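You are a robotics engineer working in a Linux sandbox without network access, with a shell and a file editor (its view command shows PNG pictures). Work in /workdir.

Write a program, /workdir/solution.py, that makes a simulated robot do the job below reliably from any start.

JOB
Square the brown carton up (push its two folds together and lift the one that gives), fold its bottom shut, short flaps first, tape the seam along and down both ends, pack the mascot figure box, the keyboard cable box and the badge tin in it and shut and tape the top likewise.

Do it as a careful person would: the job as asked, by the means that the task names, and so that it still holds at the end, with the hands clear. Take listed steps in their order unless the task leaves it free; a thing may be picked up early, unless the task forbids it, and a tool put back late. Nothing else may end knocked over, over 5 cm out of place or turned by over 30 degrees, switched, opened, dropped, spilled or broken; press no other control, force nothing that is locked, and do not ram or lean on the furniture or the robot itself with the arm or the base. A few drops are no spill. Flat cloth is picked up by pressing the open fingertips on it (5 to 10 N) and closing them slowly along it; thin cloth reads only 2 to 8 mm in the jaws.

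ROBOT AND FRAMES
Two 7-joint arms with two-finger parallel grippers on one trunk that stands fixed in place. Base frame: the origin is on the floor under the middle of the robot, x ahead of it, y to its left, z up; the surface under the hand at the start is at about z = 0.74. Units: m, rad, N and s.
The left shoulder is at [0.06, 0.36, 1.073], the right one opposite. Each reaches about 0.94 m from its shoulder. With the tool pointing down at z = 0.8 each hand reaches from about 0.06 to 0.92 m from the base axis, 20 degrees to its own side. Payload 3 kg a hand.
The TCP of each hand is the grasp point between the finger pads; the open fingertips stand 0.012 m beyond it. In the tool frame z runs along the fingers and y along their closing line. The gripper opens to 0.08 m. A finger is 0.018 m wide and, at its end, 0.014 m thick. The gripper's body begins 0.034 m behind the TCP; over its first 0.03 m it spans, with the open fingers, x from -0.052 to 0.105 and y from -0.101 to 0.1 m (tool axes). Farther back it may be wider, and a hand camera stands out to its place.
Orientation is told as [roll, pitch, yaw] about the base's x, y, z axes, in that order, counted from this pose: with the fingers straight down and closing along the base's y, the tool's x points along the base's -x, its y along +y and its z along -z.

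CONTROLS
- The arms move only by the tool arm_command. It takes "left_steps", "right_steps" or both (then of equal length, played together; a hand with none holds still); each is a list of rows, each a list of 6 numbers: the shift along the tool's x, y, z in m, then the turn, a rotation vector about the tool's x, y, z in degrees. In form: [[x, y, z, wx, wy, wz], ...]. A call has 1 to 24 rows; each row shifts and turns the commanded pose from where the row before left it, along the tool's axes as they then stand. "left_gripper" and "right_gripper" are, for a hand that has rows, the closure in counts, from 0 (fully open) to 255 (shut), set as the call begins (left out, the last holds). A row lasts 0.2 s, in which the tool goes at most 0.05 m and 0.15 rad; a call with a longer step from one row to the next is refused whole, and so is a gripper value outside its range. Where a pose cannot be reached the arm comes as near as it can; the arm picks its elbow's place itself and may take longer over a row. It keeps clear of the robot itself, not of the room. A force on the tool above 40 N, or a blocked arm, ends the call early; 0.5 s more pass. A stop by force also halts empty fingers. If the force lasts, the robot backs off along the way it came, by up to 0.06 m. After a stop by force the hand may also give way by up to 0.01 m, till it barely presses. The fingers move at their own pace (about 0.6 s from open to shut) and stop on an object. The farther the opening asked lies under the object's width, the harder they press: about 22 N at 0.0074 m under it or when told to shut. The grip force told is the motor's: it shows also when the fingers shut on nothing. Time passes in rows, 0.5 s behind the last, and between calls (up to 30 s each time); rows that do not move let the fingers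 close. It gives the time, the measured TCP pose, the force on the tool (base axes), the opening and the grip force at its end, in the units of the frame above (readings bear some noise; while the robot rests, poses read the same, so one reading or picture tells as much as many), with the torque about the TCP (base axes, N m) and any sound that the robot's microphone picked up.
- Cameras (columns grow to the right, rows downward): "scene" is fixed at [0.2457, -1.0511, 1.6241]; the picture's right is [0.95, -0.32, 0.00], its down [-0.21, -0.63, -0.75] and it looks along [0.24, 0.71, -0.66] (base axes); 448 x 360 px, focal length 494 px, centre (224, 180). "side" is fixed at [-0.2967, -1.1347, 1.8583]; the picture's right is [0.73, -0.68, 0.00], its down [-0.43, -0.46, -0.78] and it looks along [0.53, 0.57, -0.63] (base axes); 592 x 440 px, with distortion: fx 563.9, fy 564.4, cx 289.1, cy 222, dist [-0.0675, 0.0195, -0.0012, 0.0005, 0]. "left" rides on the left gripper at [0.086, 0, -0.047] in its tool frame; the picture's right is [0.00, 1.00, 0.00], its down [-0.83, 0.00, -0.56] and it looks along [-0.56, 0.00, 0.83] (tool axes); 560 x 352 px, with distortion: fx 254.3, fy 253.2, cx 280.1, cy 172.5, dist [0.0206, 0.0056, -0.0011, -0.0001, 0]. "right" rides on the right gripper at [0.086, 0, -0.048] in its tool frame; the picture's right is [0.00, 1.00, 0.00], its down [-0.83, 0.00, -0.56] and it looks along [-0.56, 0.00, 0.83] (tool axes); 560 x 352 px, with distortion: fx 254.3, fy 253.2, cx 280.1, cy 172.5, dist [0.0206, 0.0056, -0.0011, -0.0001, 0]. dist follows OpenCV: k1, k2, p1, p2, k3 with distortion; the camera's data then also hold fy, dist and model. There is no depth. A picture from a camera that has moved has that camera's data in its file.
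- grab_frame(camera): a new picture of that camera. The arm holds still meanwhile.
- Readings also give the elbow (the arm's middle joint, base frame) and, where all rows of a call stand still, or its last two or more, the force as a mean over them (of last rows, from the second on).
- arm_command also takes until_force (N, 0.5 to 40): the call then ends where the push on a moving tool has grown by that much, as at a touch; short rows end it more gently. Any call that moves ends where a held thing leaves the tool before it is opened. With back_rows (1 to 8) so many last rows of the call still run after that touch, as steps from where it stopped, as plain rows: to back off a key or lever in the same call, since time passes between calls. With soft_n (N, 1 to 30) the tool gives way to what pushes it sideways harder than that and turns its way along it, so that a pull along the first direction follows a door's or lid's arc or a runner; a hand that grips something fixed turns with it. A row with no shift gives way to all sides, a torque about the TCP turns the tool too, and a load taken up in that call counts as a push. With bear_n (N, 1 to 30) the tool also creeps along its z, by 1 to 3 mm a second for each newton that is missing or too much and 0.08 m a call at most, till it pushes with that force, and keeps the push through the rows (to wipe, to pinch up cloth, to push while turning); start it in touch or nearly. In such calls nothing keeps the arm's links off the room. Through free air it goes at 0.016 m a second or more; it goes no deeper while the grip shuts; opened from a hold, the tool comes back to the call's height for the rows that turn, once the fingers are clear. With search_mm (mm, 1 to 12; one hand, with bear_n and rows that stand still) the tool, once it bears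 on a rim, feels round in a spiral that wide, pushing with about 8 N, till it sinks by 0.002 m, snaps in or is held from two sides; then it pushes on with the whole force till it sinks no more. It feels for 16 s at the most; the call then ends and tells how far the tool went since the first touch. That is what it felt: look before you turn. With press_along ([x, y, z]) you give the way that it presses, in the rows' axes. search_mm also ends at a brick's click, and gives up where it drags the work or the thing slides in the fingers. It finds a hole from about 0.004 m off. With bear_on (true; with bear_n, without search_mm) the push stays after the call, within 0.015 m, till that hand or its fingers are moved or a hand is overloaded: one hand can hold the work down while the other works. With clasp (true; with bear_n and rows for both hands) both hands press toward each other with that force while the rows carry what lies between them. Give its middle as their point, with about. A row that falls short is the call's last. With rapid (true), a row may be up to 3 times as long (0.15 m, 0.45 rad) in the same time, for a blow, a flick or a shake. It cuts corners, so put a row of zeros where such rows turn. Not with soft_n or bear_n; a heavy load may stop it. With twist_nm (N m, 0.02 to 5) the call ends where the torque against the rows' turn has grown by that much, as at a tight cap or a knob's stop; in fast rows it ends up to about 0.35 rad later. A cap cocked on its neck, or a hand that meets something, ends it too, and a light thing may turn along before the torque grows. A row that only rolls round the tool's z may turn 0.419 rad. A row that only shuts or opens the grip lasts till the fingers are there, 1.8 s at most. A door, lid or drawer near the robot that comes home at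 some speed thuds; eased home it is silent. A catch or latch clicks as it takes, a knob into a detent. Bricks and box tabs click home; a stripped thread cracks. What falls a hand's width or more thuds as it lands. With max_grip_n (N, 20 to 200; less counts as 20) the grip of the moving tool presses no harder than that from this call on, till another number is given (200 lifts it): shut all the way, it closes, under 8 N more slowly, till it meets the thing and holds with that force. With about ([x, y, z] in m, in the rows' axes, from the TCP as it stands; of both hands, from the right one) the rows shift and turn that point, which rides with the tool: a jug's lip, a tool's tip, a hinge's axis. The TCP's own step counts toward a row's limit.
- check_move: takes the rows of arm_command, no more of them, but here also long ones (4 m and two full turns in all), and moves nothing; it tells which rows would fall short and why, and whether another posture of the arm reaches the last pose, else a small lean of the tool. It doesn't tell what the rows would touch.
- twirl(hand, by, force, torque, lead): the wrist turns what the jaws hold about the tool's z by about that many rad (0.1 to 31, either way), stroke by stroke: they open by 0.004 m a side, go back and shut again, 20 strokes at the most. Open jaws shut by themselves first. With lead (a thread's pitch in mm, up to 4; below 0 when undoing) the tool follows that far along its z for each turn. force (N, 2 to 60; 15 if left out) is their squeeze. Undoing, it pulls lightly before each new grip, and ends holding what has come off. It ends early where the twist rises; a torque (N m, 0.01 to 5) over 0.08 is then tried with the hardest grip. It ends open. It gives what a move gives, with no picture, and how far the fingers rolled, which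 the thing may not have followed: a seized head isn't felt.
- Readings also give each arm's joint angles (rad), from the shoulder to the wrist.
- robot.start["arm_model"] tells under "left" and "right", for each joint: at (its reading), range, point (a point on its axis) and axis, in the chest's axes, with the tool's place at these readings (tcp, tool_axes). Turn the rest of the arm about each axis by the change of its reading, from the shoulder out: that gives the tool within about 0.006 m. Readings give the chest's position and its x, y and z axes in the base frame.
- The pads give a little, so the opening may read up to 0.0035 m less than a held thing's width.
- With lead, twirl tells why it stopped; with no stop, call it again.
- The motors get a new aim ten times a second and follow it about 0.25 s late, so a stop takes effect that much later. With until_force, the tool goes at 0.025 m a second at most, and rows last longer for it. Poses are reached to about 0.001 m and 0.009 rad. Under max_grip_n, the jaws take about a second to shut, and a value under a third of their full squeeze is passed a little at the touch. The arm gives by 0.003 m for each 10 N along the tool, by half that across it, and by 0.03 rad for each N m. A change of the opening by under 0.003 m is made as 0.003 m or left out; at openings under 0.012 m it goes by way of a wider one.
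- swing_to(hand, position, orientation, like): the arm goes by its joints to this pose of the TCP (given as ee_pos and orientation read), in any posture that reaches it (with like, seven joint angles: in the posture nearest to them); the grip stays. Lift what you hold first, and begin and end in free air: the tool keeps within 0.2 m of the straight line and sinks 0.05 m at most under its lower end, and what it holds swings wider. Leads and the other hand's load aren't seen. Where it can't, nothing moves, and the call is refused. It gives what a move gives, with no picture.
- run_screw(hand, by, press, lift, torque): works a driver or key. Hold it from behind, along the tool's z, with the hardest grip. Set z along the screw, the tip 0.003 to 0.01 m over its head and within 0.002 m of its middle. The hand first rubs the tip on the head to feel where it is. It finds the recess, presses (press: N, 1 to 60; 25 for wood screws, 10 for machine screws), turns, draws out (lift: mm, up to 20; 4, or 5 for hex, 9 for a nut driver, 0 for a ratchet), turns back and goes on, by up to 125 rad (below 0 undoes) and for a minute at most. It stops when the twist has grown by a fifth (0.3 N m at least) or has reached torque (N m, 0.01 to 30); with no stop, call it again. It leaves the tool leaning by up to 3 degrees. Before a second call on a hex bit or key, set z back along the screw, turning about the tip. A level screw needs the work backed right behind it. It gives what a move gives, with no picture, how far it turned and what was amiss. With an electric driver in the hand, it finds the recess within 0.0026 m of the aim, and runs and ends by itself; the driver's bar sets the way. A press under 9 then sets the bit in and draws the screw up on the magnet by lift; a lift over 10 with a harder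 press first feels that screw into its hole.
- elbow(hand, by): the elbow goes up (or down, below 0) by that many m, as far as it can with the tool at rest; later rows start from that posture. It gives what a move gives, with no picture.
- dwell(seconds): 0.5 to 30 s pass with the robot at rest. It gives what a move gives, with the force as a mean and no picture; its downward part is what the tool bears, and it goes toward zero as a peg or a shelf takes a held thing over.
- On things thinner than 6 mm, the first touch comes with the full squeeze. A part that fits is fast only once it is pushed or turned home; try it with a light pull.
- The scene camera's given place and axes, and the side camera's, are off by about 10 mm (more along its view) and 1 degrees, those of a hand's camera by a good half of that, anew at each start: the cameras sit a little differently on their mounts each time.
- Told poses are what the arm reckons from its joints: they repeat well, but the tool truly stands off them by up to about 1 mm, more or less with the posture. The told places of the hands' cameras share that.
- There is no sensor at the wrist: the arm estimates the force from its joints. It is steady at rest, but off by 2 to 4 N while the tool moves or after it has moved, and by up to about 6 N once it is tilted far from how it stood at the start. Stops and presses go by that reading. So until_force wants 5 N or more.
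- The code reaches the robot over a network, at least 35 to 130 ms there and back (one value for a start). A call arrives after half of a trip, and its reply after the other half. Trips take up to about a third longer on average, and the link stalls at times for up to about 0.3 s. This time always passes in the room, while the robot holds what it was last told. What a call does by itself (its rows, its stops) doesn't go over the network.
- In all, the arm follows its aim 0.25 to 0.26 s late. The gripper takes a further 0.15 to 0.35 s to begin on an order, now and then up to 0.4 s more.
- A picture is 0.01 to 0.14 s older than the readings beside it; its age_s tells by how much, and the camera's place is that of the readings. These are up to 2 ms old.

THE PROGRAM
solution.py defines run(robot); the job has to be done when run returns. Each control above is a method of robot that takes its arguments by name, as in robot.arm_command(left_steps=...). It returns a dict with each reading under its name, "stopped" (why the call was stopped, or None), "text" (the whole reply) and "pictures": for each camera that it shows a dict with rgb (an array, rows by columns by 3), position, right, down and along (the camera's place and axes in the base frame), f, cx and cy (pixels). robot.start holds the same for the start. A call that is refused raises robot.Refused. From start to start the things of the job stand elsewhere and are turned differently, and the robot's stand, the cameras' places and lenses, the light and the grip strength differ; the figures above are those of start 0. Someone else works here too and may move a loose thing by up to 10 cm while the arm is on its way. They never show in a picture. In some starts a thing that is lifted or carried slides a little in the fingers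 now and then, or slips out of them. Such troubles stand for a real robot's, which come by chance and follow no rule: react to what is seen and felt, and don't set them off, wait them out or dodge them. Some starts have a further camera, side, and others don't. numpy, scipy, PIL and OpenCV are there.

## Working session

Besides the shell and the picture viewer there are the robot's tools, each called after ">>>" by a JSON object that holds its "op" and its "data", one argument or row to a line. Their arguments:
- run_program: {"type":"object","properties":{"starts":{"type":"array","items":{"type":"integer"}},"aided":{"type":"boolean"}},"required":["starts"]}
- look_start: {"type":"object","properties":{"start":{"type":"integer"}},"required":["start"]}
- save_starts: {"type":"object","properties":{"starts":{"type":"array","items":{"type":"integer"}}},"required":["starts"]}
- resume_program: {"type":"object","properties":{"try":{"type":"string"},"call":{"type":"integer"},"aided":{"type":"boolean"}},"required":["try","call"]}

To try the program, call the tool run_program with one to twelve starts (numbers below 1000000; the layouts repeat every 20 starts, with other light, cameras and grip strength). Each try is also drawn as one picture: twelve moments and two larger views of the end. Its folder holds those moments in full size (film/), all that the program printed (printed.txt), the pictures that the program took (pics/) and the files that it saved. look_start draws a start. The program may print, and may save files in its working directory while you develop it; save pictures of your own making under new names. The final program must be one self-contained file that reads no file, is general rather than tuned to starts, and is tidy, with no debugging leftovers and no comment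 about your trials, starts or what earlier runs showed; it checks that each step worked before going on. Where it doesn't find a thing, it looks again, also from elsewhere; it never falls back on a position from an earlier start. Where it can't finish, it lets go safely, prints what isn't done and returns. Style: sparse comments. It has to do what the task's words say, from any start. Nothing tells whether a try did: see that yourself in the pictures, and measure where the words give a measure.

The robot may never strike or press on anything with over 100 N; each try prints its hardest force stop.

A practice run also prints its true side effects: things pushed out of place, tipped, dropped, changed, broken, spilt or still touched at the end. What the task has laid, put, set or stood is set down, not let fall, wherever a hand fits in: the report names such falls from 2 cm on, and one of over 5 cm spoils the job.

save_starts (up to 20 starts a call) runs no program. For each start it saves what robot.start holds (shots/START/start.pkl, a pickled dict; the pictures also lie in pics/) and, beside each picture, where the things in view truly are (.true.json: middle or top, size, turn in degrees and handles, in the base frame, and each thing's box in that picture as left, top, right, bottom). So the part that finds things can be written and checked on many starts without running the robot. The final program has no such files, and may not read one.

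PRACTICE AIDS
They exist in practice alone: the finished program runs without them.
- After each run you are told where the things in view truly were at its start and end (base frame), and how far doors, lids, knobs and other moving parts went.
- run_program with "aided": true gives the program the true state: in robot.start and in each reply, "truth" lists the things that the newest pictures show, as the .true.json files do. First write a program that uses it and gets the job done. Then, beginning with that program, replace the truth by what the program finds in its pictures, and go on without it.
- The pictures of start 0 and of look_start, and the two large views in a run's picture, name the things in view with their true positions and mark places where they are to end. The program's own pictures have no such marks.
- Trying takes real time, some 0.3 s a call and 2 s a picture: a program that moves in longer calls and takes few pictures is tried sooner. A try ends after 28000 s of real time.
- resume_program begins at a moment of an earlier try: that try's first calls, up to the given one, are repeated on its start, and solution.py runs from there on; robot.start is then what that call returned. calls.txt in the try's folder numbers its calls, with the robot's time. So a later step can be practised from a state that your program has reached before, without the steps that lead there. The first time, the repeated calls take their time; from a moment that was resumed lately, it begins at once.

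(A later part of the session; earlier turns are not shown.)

```bash
cd /workdir; cat src/steps.py
```

```text
# ---------------------------------------------------------------- the job

CLEAR = TABLE + 0.34
SURVEY = (((0.36, 0.22, 1.20), (0.60, 0.20), 0), ((0.45, 0.12, 1.16), (0.52, 0.30), 50),
          ((0.50, 0.24, 1.20), (0.50, 0.20), 0), ((0.48, 0.40, 1.16), (0.56, 0.20), -50),
          ((0.60, 0.42, 1.18), (0.52, 0.16), -100))
ABOVE_GUN = vec(0.46, -0.5, 1.08), down(90)
ELBOW_OUT = (1.1, -0.9, -1.1, 2.4, -0.7, 1.3, -1.2)
# where the end walls are clasped: distance from the taped face, offset from the middle
TIPPING, RISING = (0.034, 0.042), (0.088, 0.033)
# lean when picking up, depth of the grip, sideways tilt and offset when setting down
PACKING = {'mascot figure box': (24, 0.011, -14, -0.012), 'keyboard cable box': (30, 0.008, 20, 0.017),
           'badge tin': (-18, 0.002, -4, -0.002)}


def spots(x, y, yaws, step=0.012):
    return np.array([(*p, yaw) for p in lattice(*zip(x, y), step) for yaw in yaws])


def choose(candidates, gaps, enough, near, weight=0.03):
    """The spot with the most room, up to enough; of like ones the nearest."""
    best = np.argmax(np.minimum(gaps, enough) - weight * vec(*[Place(*c).gap(near) for c in candidates]))
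    return Place(*candidates[best]), gaps[best]


class Job:
    def __init__(self, robot):
        self.arms = Arms(robot)
        self.eyes = Eyes(self.arms)
        self.items = {}
        self.flat = self.box = self.gun = self.tray = self.foot = self.edge = None
        self.home = self.home_room = None

    # ------------------------------------------------------------ looking and planning

    def survey(self):
        arms = self.arms
        arms.rise(CLEAR)
        views = []
        for (x, y, z), (tx, ty), yaw in SURVEY:
            arms.move(grip=dict.fromkeys(HANDS, OPEN), **{
                h: viewing(vec(x, s * (y + 0.08) - 0.12, z), vec(tx, s * (ty - 0.04) - 0.12, TABLE), s * yaw)
                for h, s in SIDE.items()})
            views += self.eyes.shoot(*HANDS)
        self.eyes.calibrate(views)
        self.flat, self.gun, self.items, self.tray, self.foot, self.edge = self.eyes.everything(views)

    def solids(self):
        return (gun_solids(self.gun) + [solid(self.tray, TRAY), leaflet_solid(self.foot)]
                + [item_solid(name, *item) for name, item in self.items.items()])

    def patch(self, yaws, x=(0.12, 0.29), step=0.012):
        """Spots between the tape gun and the things to pack."""
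        return spots(self.edge + vec(*x), self.gun.y + vec(0.19, 0.39), yaws, step)

    def look_at_flat(self):
        self.arms.rise(TABLE + 0.16)
        for _ in range(2):
            spot = Place(self.flat.x, self.flat.y, np.clip(self.flat.yaw, -115, -65))
            self.arms.move(**{h: viewing(spot.at(-0.24 * s, 0, 0.27), spot.at(-0.07 * s), spot.yaw + 90 - 90 * s)
                              for h, s in SIDE.items()})
            before, self.flat = self.flat, self.eyes.flat(self.eyes.shoot(*HANDS), self.flat)
            if self.flat.gap(before) < 0.04:
                break

    def look_at_box(self, state):
        self.arms.rise(CLEAR)
        for _ in range(2):
            spot = Place(self.box.x, self.box.y, 90)
            self.arms.move(grip=dict.fromkeys(HANDS, OPEN), **{
                h: viewing(spot.at(0.17 * s, 0.17, 0.43), spot.at(0.05 * s, 0, 0.12), -15 * s) for h, s in SIDE.items()})
            self.arms.untwist()
            before, self.box = self.box, self.eyes.box(self.eyes.shoot(*HANDS), self.box, state)
            if self.box.gap(before) < 0.06:
                break

    def elbow_room(self, candidates):
        """The room there is to fold, pack and tape the carton at these spots."""
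        rim = RIM['top']
        turning = [Place(0, 0, yaw) for yaw in (0, 17, 34)]
        shape = underside(*spread(outline(END, FACE), np.vstack([p.spot for p in turning])), hand_points(
            *[at_ends(p, rim, 0.01) for p in turning],
            on_short_flaps(ORIGIN, rim, -0.03, 0.045), on_short_flaps(ORIGIN, rim, 0.022, -0.018),
            *[pinching_long_flap(ORIGIN, rim, h, a, b) for h in HANDS for a, b in ((0, 0), (0, 0.05), (35, 0), (66, 0))]))
        fixed = gun_solids(self.gun) + [solid(self.tray, TRAY), leaflet_solid(self.foot)]
        reaching = hand_points(compose(gun_on_nose(self.gun), on_handle(0)), *map(self.best_grasp, self.items)) * vec(1, 1, 0) + TABLE * Z
        x, yaw = candidates[:, 0], candidates[:, 2]
        return np.min([room(shape, candidates, fixed),
                       [distance(reaching, [solid(Place(*c), (2 * END, 2 * FACE, 0.3), -0.1)]).min() for c in candidates],
                       0.015 + leeway([{'left': on_lid(turning[-1], RIM['bottom'], 1, 0)}], candidates),
                       x - 0.44, x - self.edge - 0.1, 0.045 - 0.005 * np.abs(yaw - 91)], 0)

    def plan_home(self):
        candidates = spots((0.45, 0.58), self.gun.y + vec(0.19, 0.39), (88, 91, 94))
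        self.home, self.home_room = choose(candidates, self.elbow_room(candidates), 0.035, Place(0.51, -0.16, 91))
        note('home', self.home, self.home_room)

    # ------------------------------------------------------------ squaring up

    def make_room(self):
        """Slides the flat carton until the fingers fit beside both folds."""
        body = outline(0.18, 0.126)
        shape = underside(hand_points(squeeze(ORIGIN, *SQUEEZE[0][:4], -0.005)), body)
        moments = [squeeze(ORIGIN, *key) for key in SQUEEZE]
        for tries in range(8):
            self.look_at_flat()
            flat, solids = self.flat, self.solids()
            candidates = in_reach(moments, self.patch(range(-110, -69, 5), step=0.006))
            goal, best = choose(candidates, room(shape, candidates, solids), 0.012, flat, 0.05)
            gap = room(shape, flat.spot, solids)[0]
            note('flat', flat, gap, goal, best)
            if (abs(flat.yaw + 90) < 26 and flat.x > self.edge + 0.105 and gap > min(0.004, best - 0.001 * (2 + tries))
                    and (len(in_reach(moments, flat.spot)) or flat.gap(goal) < 0.02)):
                return
            turn = wrap(goal.yaw - flat.yaw)
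            stops = self.patch(flat.yaw + np.clip(turn * np.linspace(0.4 * (abs(turn) > 45), 1, 5), -45, 45))
            stops = np.vstack([goal.spot[:int(abs(turn) <= 45)], stops])
            ends = [flat.spot, goal.spot] if abs(turn) < 90 else [flat.spot]
            gaps = np.min([room(body, end + k * (stops - end), solids) for end in ends for k in (0.33, 0.67, 1)], 0)
            self.slide(choose(stops, gaps, min(0.002, room(body, flat.spot, solids)[0]), goal, 0.02)[0])
        raise Trouble('there is no room to squeeze the carton')

    def slide(self, goal):
        turn = wrap(goal.yaw - self.flat.yaw)
        start = Place(self.flat.x, self.flat.y, -90 - min(turn, 0))
        end = Place(goal.x, goal.y, start.yaw + turn)
        note('slide', goal)
        self.arms.play([on_flat(start, 0.1), on_flat(start, 0.012)], grip=dict.fromkeys(HANDS, counts(0.04)))
        self.arms.play([on_flat(start, -0.003)], 0.005)
        self.arms.play([on_flat(start.toward(end, k), -0.003) for k in np.linspace(0, 1, 3 + int(abs(turn) / 4))], 0.012)
        self.arms.play([on_flat(end, 0.008)], 0.006)
        self.flat = goal

    def squeezing(self):
        return (self.arms.force('right') - self.arms.force('left')) @ self.flat.u / 2

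    def square_up(self):
        arms = self.arms
        self.make_room()
        flat = self.flat
        moments = [upend(ORIGIN, 0.126, 90, s) for s in (0, 0.027, 0.054)]
        candidates = in_reach(moments, self.patch(range(-105, -69, 5), (0.11, 0.29)))
        shape = underside(outline(0.1, 0.14), hand_points(*moments))
        stand, gap = choose(candidates, room(shape, candidates, self.solids()), 0.02, flat)
        note('stand', stand, gap)
        keys = np.array(SQUEEZE, float)
        beside = squeeze(flat, *keys[0, :4], -0.005)
        arms.play([{h: shifted(p, z * Z) for h, p in beside.items()} for z in (0.08, 0.025)],
                  grip=dict.fromkeys(HANDS, counts(0.049)))
        arms.play([beside], 0.008)
        note('beside', *[arms.lag(h) * 1000 for h in HANDS])
        arms.play([squeeze(flat, *keys[0])], 0.004)
        keys[:2, 4] += np.clip(0.0005 * (26 - self.squeezing()), 0, 0.008)
        arms.play([squeeze(flat, *keys[0])], 0.002)
        note('pressed', *[arms.lag(h) * 1000 for h in HANDS])
        arms.play([squeeze(flat, *key) for key in ramp(keys[:2], (2, 9, 9, 9, 1)) + ramp(keys[1:3], (3.5, 4, 4, 4, 1))[1:]])
        note('lifted', *[arms.lag(h) * 1000 for h in HANDS])
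        turned = flat.moved(0.03, 0, min(-92 - flat.yaw, 0)).moved(-0.03)
        arms.play([squeeze(flat.toward(turned, np.clip((key[1] - 25) / 25 + (key[0] > 128), 0, 1)), *key)
                   for key in ramp(keys[2:], (4.5, 4, 4, 4, 1))[1:]])
        note('diamond', *[arms.lag(h) * 1000 for h in HANDS])
        start = turned.moved(*(sum(p for p, _ in squeeze(ORIGIN, *SQUEEZE[-1]).values())[:2] / 2))
        arms.play([upend(start, z, 0) for z in (0.16, 0.175, 0.195)]
                  + [upend(start.toward(stand, k), 0.21, 90 * k) for k in np.linspace(0, 1, 16)]
                  + [upend(stand, z, 90) for z in (0.18, 0.15, 0.135, 0.13, 0.126)])
        note('stood', *[arms.lag(h) * 1000 for h in HANDS])
        arms.play([upend(stand, 0.126, 90, s) for s in (0.002, 0.005, 0.012, 0.02, 0.03, 0.04, 0.048, 0.056)])
        arms.play([upend(stand, z, 90, s) for z, s in ((0.14, 0.064), (0.18, 0.08), (0.34, 0.09))])
        self.box = stand.moved(turn=141)

    def carry(self, end, lift=0.008):
        """Takes the standing carton by its near flap to where it is worked on."""
        arms, rim, box = self.arms, RIM[end], self.box
        arms.move(right=shifted(arms.aim['right'], -0.1 * Y), left=over_near_flap(box, rim, 0.06), grip={'left': counts(0.05)})
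        arms.move(0.02, left=over_near_flap(box, rim))
        arms.grip(left=SHUT)
        note('pinch', arms.width('left'))
        arms.move(0.02, left=[over_near_flap(box.toward(self.home, k), rim, lift) for k in np.linspace(0, 1, 6)])
        arms.move(0.004, left=over_near_flap(self.home, rim))
        arms.grip(left=counts(0.04))
        arms.move(left=over_near_flap(self.home, rim, 0.06))
        self.box = self.home

    def turn(self, end, yaw):
        """Turns the carton on the spot between the open fingers of both hands."""
        arms, rim, start = self.arms, RIM[end], self.box
        goal = Place(start.x, start.y, yaw)
        arms.play([at_ends(start, rim, 0.05, 0.14), at_ends(start, rim, 0.025, 0.05)], grip=dict.fromkeys(HANDS, OPEN))
        arms.play([at_ends(start, rim, 0.012)], 0.015)
        arms.play([at_ends(start.toward(goal, k), rim, -0.002) for k in np.linspace(0, 1, 13)], 0.006)
        note('turned', *[arms.lag(h) * 1000 for h in HANDS])
        arms.play([at_ends(goal, rim, 0.012)], 0.005)
        arms.play([at_ends(goal, rim, 0.025, 0.05), at_ends(goal, rim, 0.05, 0.14)])
        self.box = goal

    def bring_home(self, end, state):
        for _ in range(3):
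            self.look_at_box(state)
            note('box', self.box)
            if self.elbow_room(self.box.spot)[0] > min(0.015, self.home_room - 0.006):
                return
            self.carry(end, 0.008 if end == 'bottom' or self.items else 0)
        raise Trouble('the carton cannot be moved into reach')

    # ------------------------------------------------------------ folding

    def fold_short_flaps(self, end):
        arms, rim, box = self.arms, RIM[end], self.box
        arms.play([on_short_flaps(box, rim, -0.035, 0.13), on_short_flaps(box, rim, -0.03, 0.045)])
        arms.play([on_short_flaps(box, rim, 0.022, 0.045), on_short_flaps(box, rim, 0.022, 0.002)], 0.008)
        arms.play([on_short_flaps(box, rim, 0.022, -0.016)], 0.005)
        note('shorts', *[arms.lag(h) * 1000 for h in HANDS])
        arms.play([on_short_flaps(box, rim, 0.022, 0.06)], 0.015)
        arms.play([on_short_flaps(box, rim, 0, 0.12)])

    def fold_long_flaps(self, end):
        arms, rim, box = self.arms, RIM[end], self.box

        def pinch(hand, angle, back=0):
            return pinching_long_flap(box, rim, hand, angle, back)

        def approach(hand):
            p, R = pinch(hand, 0, 0.05)
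            return [(p + 0.16 * Z, lean(SIDE[hand] * box.u, 25, -1)), (p + 0.06 * Z, R), (p, R)]

        arms.move(left=approach('left'), right=[across_short_flaps(box, rim, z) for z in (0.2, 0.13, 0.05)],
                  grip={'left': counts(0.04), 'right': OPEN})
        arms.move(0.012, left=pinch('left', 0), right=across_short_flaps(box, rim, -0.004))
        arms.grip(left=SHUT)
        note('far pinched', arms.width('left'), arms.lag('right') * 1000)
        arms.move(left=[pinch('left', a) for a in range(3, 37, 3)])
        note('far 36')
        arms.move(right=across_short_flaps(box, rim, 0.14))
        arms.move(right=approach('right'), grip={'right': counts(0.04)})
        arms.move(0.012, left=[pinch('left', a) for a in range(42, 67, 6)],
                  right=[pinch('right', 0, b) for b in np.linspace(0.04, 0, 5)])
        arms.grip(right=SHUT)
        note('near pinched', arms.width('right'))
        arms.move(right=[pinch('right', a) for a in (*range(3, 30, 3), *range(30, 67, 6))])
        note('both 66')
        arms.play([{h: pinch(h, a) for h in HANDS} for a in range(60, 35, -6)])
        arms.grip(**dict.fromkeys(HANDS, counts(0.035)))
        arms.play([{h: pinch(h, 36, 0.05) for h in HANDS}], 0.02)
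        arms.play([{h: shifted(pinch(h, 36, 0.05), 0.1 * Z) for h in HANDS},
                   {h: (box.at(0.2 * s, 0, rim + 0.2), down(0)) for h, s in SIDE.items()}])

    def crease(self, end):
        """Presses both long flaps flat, so that they spring back only half way."""
        arms, rim, box = self.arms, RIM[end], self.box
        arms.play([on_long_flaps(box, rim, 10, z) for z in (0.1, 0)], grip=dict.fromkeys(HANDS, SHUT))
        arms.play([on_long_flaps(box, rim, a) for a in range(15, 96, 5)])
        note('creased', *[arms.lag(h) * 1000 for h in HANDS])
        arms.play([on_long_flaps(box, rim, a) for a in range(85, 24, -15)] + [on_long_flaps(box, rim, 25, 0.08)])

    def hold_seam(self, end):
        arms, rim, box = self.arms, RIM[end], self.box
        arms.move(left=[on_lid(box, rim, 0, z) for z in (0.13, 0.065)], grip={'left': OPEN})
        for height, opening in ((0.028, 0.08), (0.014, 0.06), (-0.008, 0.045)):
            arms.move(0.006, left=on_lid(box, rim, 0, height), grip={'left': counts(opening)})
        note('held', arms.lag('left') * 1000)

    # ------------------------------------------------------------ taping

    def with_gun(self, *poses):
        return [compose(pose, self.hold) for pose in poses]

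    def take_gun(self):
        arms, self.hold = self.arms, on_handle(0)
        arms.move(right=ABOVE_GUN, grip={'right': counts(0.06)})
        arms.swing('right', ABOVE_GUN, ELBOW_OUT)
        for _ in range(4):
            arms.move(right=self.with_gun(gun_on_nose(self.gun.moved(0.03), 0, 0.2)), grip={'right': counts(0.06)})
            self.gun = self.eyes.gun(self.eyes.shoot('right'), self.gun)
            arms.move(right=self.with_gun(gun_on_nose(self.gun, 0, 0.04)))
            if arms.move(0.008, right=self.with_gun(gun_on_nose(self.gun)), until_force=12, must=False):
                arms.grip(right=SHUT, max_grip_n=20)
                note('gun', arms.width('right'))
                if 0.016 < arms.width('right') < 0.028:
                    return
                arms.grip(right=counts(0.06))
        raise Trouble('the tape gun cannot be picked up')

    def raising(self):
        """Hand poses from the lying gun to the gun standing on its nose; on the way it swivels in the jaws."""
        near = self.gun.moved(-np.clip(self.gun.x - 0.48, 0, 0.12))
        return ([compose(gun_on_nose(self.gun), on_handle(0))]
                + [compose(gun_on_nose(near, a), on_handle(min(1.3 * a, GUN_LEAN))) for a in range(0, 76, 5)]
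                + [compose(gun_on_nose(near, 82, 0.03), on_handle(GUN_LEAN))])

    def carrying(self):
        """Hand poses that bring the hanging gun from there to the right end of the carton."""
        start, end = self.raising()[-1][0], compose(gun_hanging(self.box.at(-0.2, 0, 0.24), self.box.yaw, -10), self.hold)[0]
        turn = self.box.yaw - self.gun.yaw - 270
        return [(start + (end - start) * vec(k * k, k * k, k), gun_hanging(start, self.gun.yaw - 90 + k * turn, -10 * k)[1] @ self.hold[1])
                for k in np.linspace(0.05, 1, 12)]

    def return_gun(self):
        arms = self.arms
        arms.move(0.03, right=self.carrying()[::-1], max_grip_n=20)
        arms.move(0.02, right=self.raising()[::-1])
        note('laid', arms.lag('right') * 1000)
        arms.grip(right=counts(0.06), max_grip_n=200)
        arms.move(right=[shifted(arms.aim['right'], 0.2 * Z), ABOVE_GUN])
        arms.swing('right', (ABOVE_GUN[0], down(0)))

    def fetch_gun(self, end):
        arms = self.arms
        arms.move(left=viewing(self.box.at(0.2, -0.1, 0.42), self.box.at(0.05, 0, 0.12), -30), right=ABOVE_GUN)
        self.box = self.eyes.box(self.eyes.shoot('left'), self.box, (end, 'ajar'))
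        note('box', self.box)
        self.take_gun()
        arms.move(0.02, right=self.raising()[1:])
        self.hold = on_handle(GUN_LEAN)
        arms.grip(right=SHUT, max_grip_n=200)
        self.gun_state('stood')
        arms.move(0.03, right=self.carrying())
        self.gun_state('hung')

    def gun_state(self, tag):
        pic(self.arms, 'side', 'scene'); t = TRUTH['red tape gun']; p, R = self.arms.pose('right')
        note(tag, (self.hold[1] @ R.T @ (vec(*t['centre']) - p) + self.hold[0]) * 1000, self.arms.width('right') * 1000, self.arms.heard)
        self.arms.heard = ''

    def lay_tape(self, end):
        """Up the right end wall, along the seam, down the left end wall, and cuts the tape there."""
        arms, rim, box = self.arms, RIM[end], self.box

        def roll(step, *keys):
            arms.move(step, right=self.with_gun(*[gun_hanging(box.at(s, 0, rim + 0.006 + h), box.yaw, tilt) for s, h, tilt in
                                                  ramp(keys, (0.05, 0.05, 5))[1:]]))
            self.gun_state(str(keys[-1]))

        wall = END + 0.002
        roll(0.03, (-0.2, 0.06, -10), (-0.17, 0.02, -30), (-0.145, -0.055, -48))
        roll(0.005, (-0.145, -0.055, -48), (-wall, -0.055, -48))
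        roll(0.008, (-wall, -0.055, -48), (-wall, -0.03, -44))
        roll(0.008, (-wall, -0.03, -44), (-wall, -0.004, -40), (-wall + 0.002, 0.003, -34), (-0.1, 0.006, -26), (-0.07, 0.007, -12))
        arms.move(0.008, left=[on_lid(box, rim, k, -0.009) for k in np.linspace(0, 1, 12) ** 1.5])
        note('aside', arms.lag('left') * 1000)
        roll(0.012, (-0.07, 0.007, -12), (0.04, 0.006, 20), (0.095, 0.004, 45))
        roll(0.006, (0.095, 0.004, 45), (0.106, 0.002, 54), (wall, -0.004, 56), (wall, -0.015, 56))
        roll(0.008, (wall, -0.015, 56), (wall, -0.078, 56))
        roll(0.008, (wall, -0.078, 56), (wall + 0.003, -0.078, 35))
        roll(0.008, (wall + 0.003, -0.078, 35), (0.15, -0.07, 36))
        arms.move(left=[on_lid(box, rim, 1, 0.1), (box.at(0.05, -0.25, 0.36), down(-60))])
        roll(0.03, (0.15, -0.07, 36), (0.15, 0.04, 20), (0.05, 0.06, 0))

    # ------------------------------------------------------------ turning over

    def quarter_turn(self, start, goal, corners, rolls):
        """Turns the carton about the line between its clasped end walls; corners are (v, z) from that line."""
        arms = self.arms

        def height(turn):
            return max(-v * sin(turn) - z * cos(turn) for v, z in corners)

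        def hands(k, lift, left_gap=-0.005, right_gap=None):
            return clasp(start.toward(goal, k), height(90 * k) + lift, rolls[0] + k * (rolls[1] - rolls[0]),
                         left_gap, left_gap if right_gap is None else right_gap)

        arms.play([hands(0, 0.1, 0.03), hands(0, 0.04, 0.018)], grip={'left': counts(0.05), 'right': SHUT})
        arms.play([hands(0, 0, 0.012)], 0.015)
        arms.play([hands(0, 0, 0.004, 0.012), hands(0, 0, -0.004, 0.012), hands(0, 0, -0.009, -0.001)], 0.004)
        start = start.moved(-0.004)
        note('clasp', *[arms.lag(h) * 1000 for h in HANDS])
        arms.play([hands(0, 0.006), hands(0, 0.014)] + [hands(k, 0.014 + 0.02 * sin(180 * k)) for k in np.linspace(0.05, 1, 20)], 0.03)
        note('turned', *[arms.lag(h) * 1000 for h in HANDS])
        arms.play([hands(1, 0), hands(1, 0, 0.004)], 0.004)
        arms.play([hands(1, 0.003, 0.012), hands(1, 0.05, 0.018), hands(1, 0.12, 0.03)])

    def free_spot(self, body, moments, x, near):
        candidates = in_reach(moments, self.patch(range(77, 98, 5), x))
        shape = underside(body, hand_points(*moments))
        spot, gap = choose(candidates, room(shape, candidates, self.solids()), 0.018, near, 0.06)
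        note('flip', spot, gap)
        return spot

    def turn_over(self):
        arms, tall = self.arms, RIM['bottom'] + 0.007
        self.turn('bottom', 90)
        upright = self.free_spot(outline(END, FACE), [clasp(ORIGIN.moved(0, -RISING[1]), RISING[0], 0, 0.012, 0.012)],
                                 (0.11, 0.33), self.home)
        face = self.free_spot(outline(END, tall / 2) + tall / 2 * Y,
                              [clasp(ORIGIN.moved(0, TIPPING[0]), FACE + TIPPING[1], 45, 0.012, 0.012),
                               clasp(ORIGIN.moved(0, RISING[0]), FACE + RISING[1], -90, 0.012, 0.012)],
                              (0.17, 0.38), upright.moved(0, -0.06))
        arms.play([{h: (self.box.at(0.2 * s, 0, 0.36), lean(s * self.box.u, 25, -1)) for h, s in SIDE.items()}])
        self.quarter_turn(self.box.moved(0, TIPPING[1]), face.moved(0, TIPPING[0]),
                          [(v - TIPPING[1], TIPPING[0] - z) for v in (-FACE, FACE) for z in (0, tall)], (-45, 45))
        self.quarter_turn(face.moved(0, RISING[0]), upright.moved(0, -RISING[1]),
                          [(v - RISING[0], z - RISING[1]) for v in (0, tall) for z in (-FACE, FACE)], (-90, 0))
        self.box = upright
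        arms.play([{h: (upright.at(0.2 * s, 0, 0.3), down(0)) for h, s in SIDE.items()}])

    # ------------------------------------------------------------ packing

    def best_grasp(self, name, box=None):
        item = self.items[name]
        yaws = range(0, 226, 15) if 'tin' in name else wrap(item[0].yaw + vec(-90, 90)) + 90
        grasps = [on_item(item, *PACKING[name][:2], yaw) for yaw in yaws]
        near = [item_solid(n, *other) for n, other in self.items.items() if n != name and 'tin' not in name]
        near += [solid(box, (2 * END, 2 * FACE, 0.18))] if box else [solid(Place(0.55, self.gun.y + 0.2, 0), (0.3, 0.3, 0.18))]
        return max(grasps, key=lambda g: min(distance(hand_points(g), near).min(), 0.04) + min(leeway([{'left': g}])[0], 0.08)
                   - 0.01 * abs(wrap(bearing(g[1][:, 0]) - 140)) / 90 - (g[1][1, 0] < -0.7))

    def pick(self, name):
        arms = self.arms
        for _ in range(4):
            p, R = self.best_grasp(name, self.box)
            place, yaw = self.items[name][0], bearing(R[:, 0])
            arms.rise(TABLE + 0.28, 'left')
            arms.move(left=[(arms.aim['left'][0], down(-60)),
                            viewing(place.at(z=0.3) + 0.1 * heading(yaw), place.at(), yaw + 180)], grip={'left': counts(0.072)})
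            self.items[name] = self.eyes.item(name, self.eyes.shoot('left'), self.items[name])
            if self.items[name][0].gap(place) > 0.03:
                continue
            p, R = self.best_grasp(name, self.box)
            arms.move(left=[(p + 0.2 * Z, R), (p + 0.035 * Z, R)])
            if arms.move(0.008, left=(p, R), until_force=12, must=False):
                arms.grip(left=SHUT)
                arms.move(left=(p + 0.27 * Z, R))
                note('picked', name, arms.width('left'))
                if abs(arms.width('left') - ITEMS[name][1]) < 0.006:
                    return
            arms.grip(left=counts(0.072))
        raise Trouble(f'the {name} cannot be picked up')

    def pack(self, name):
        arms, key = self.arms, PACKING[name][2:]
        self.pick(name)
        del self.items[name]
        box = self.box = self.eyes.box(self.eyes.shoot('right'), self.box, ('top', 'open'))
        arms.move(left=[(arms.aim['left'][0], down(-60)), in_box(box, *key, 0.29), in_box(box, *key, 0.23)])
        arms.move(0.005, left=in_box(box, *key, 0.07), until_force=7, must=False)
        note('placed', name, (arms.pose('left')[0] - box.at()) * 1000)
        arms.grip(left=counts(0.068))
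        arms.move(0.025, left=in_box(box, *key, 0.25))
        arms.move(left=viewing(box.at(0, 0.02, 0.36), box.at(), 0))
        self.eyes.shoot('left'); t = TRUTH[name]
        note('lies', (np.array([box.u, box.v, Z]) @ (vec(*t['centre']) - box.at())) * 1000, t['yaw'], t['tilt'])
```

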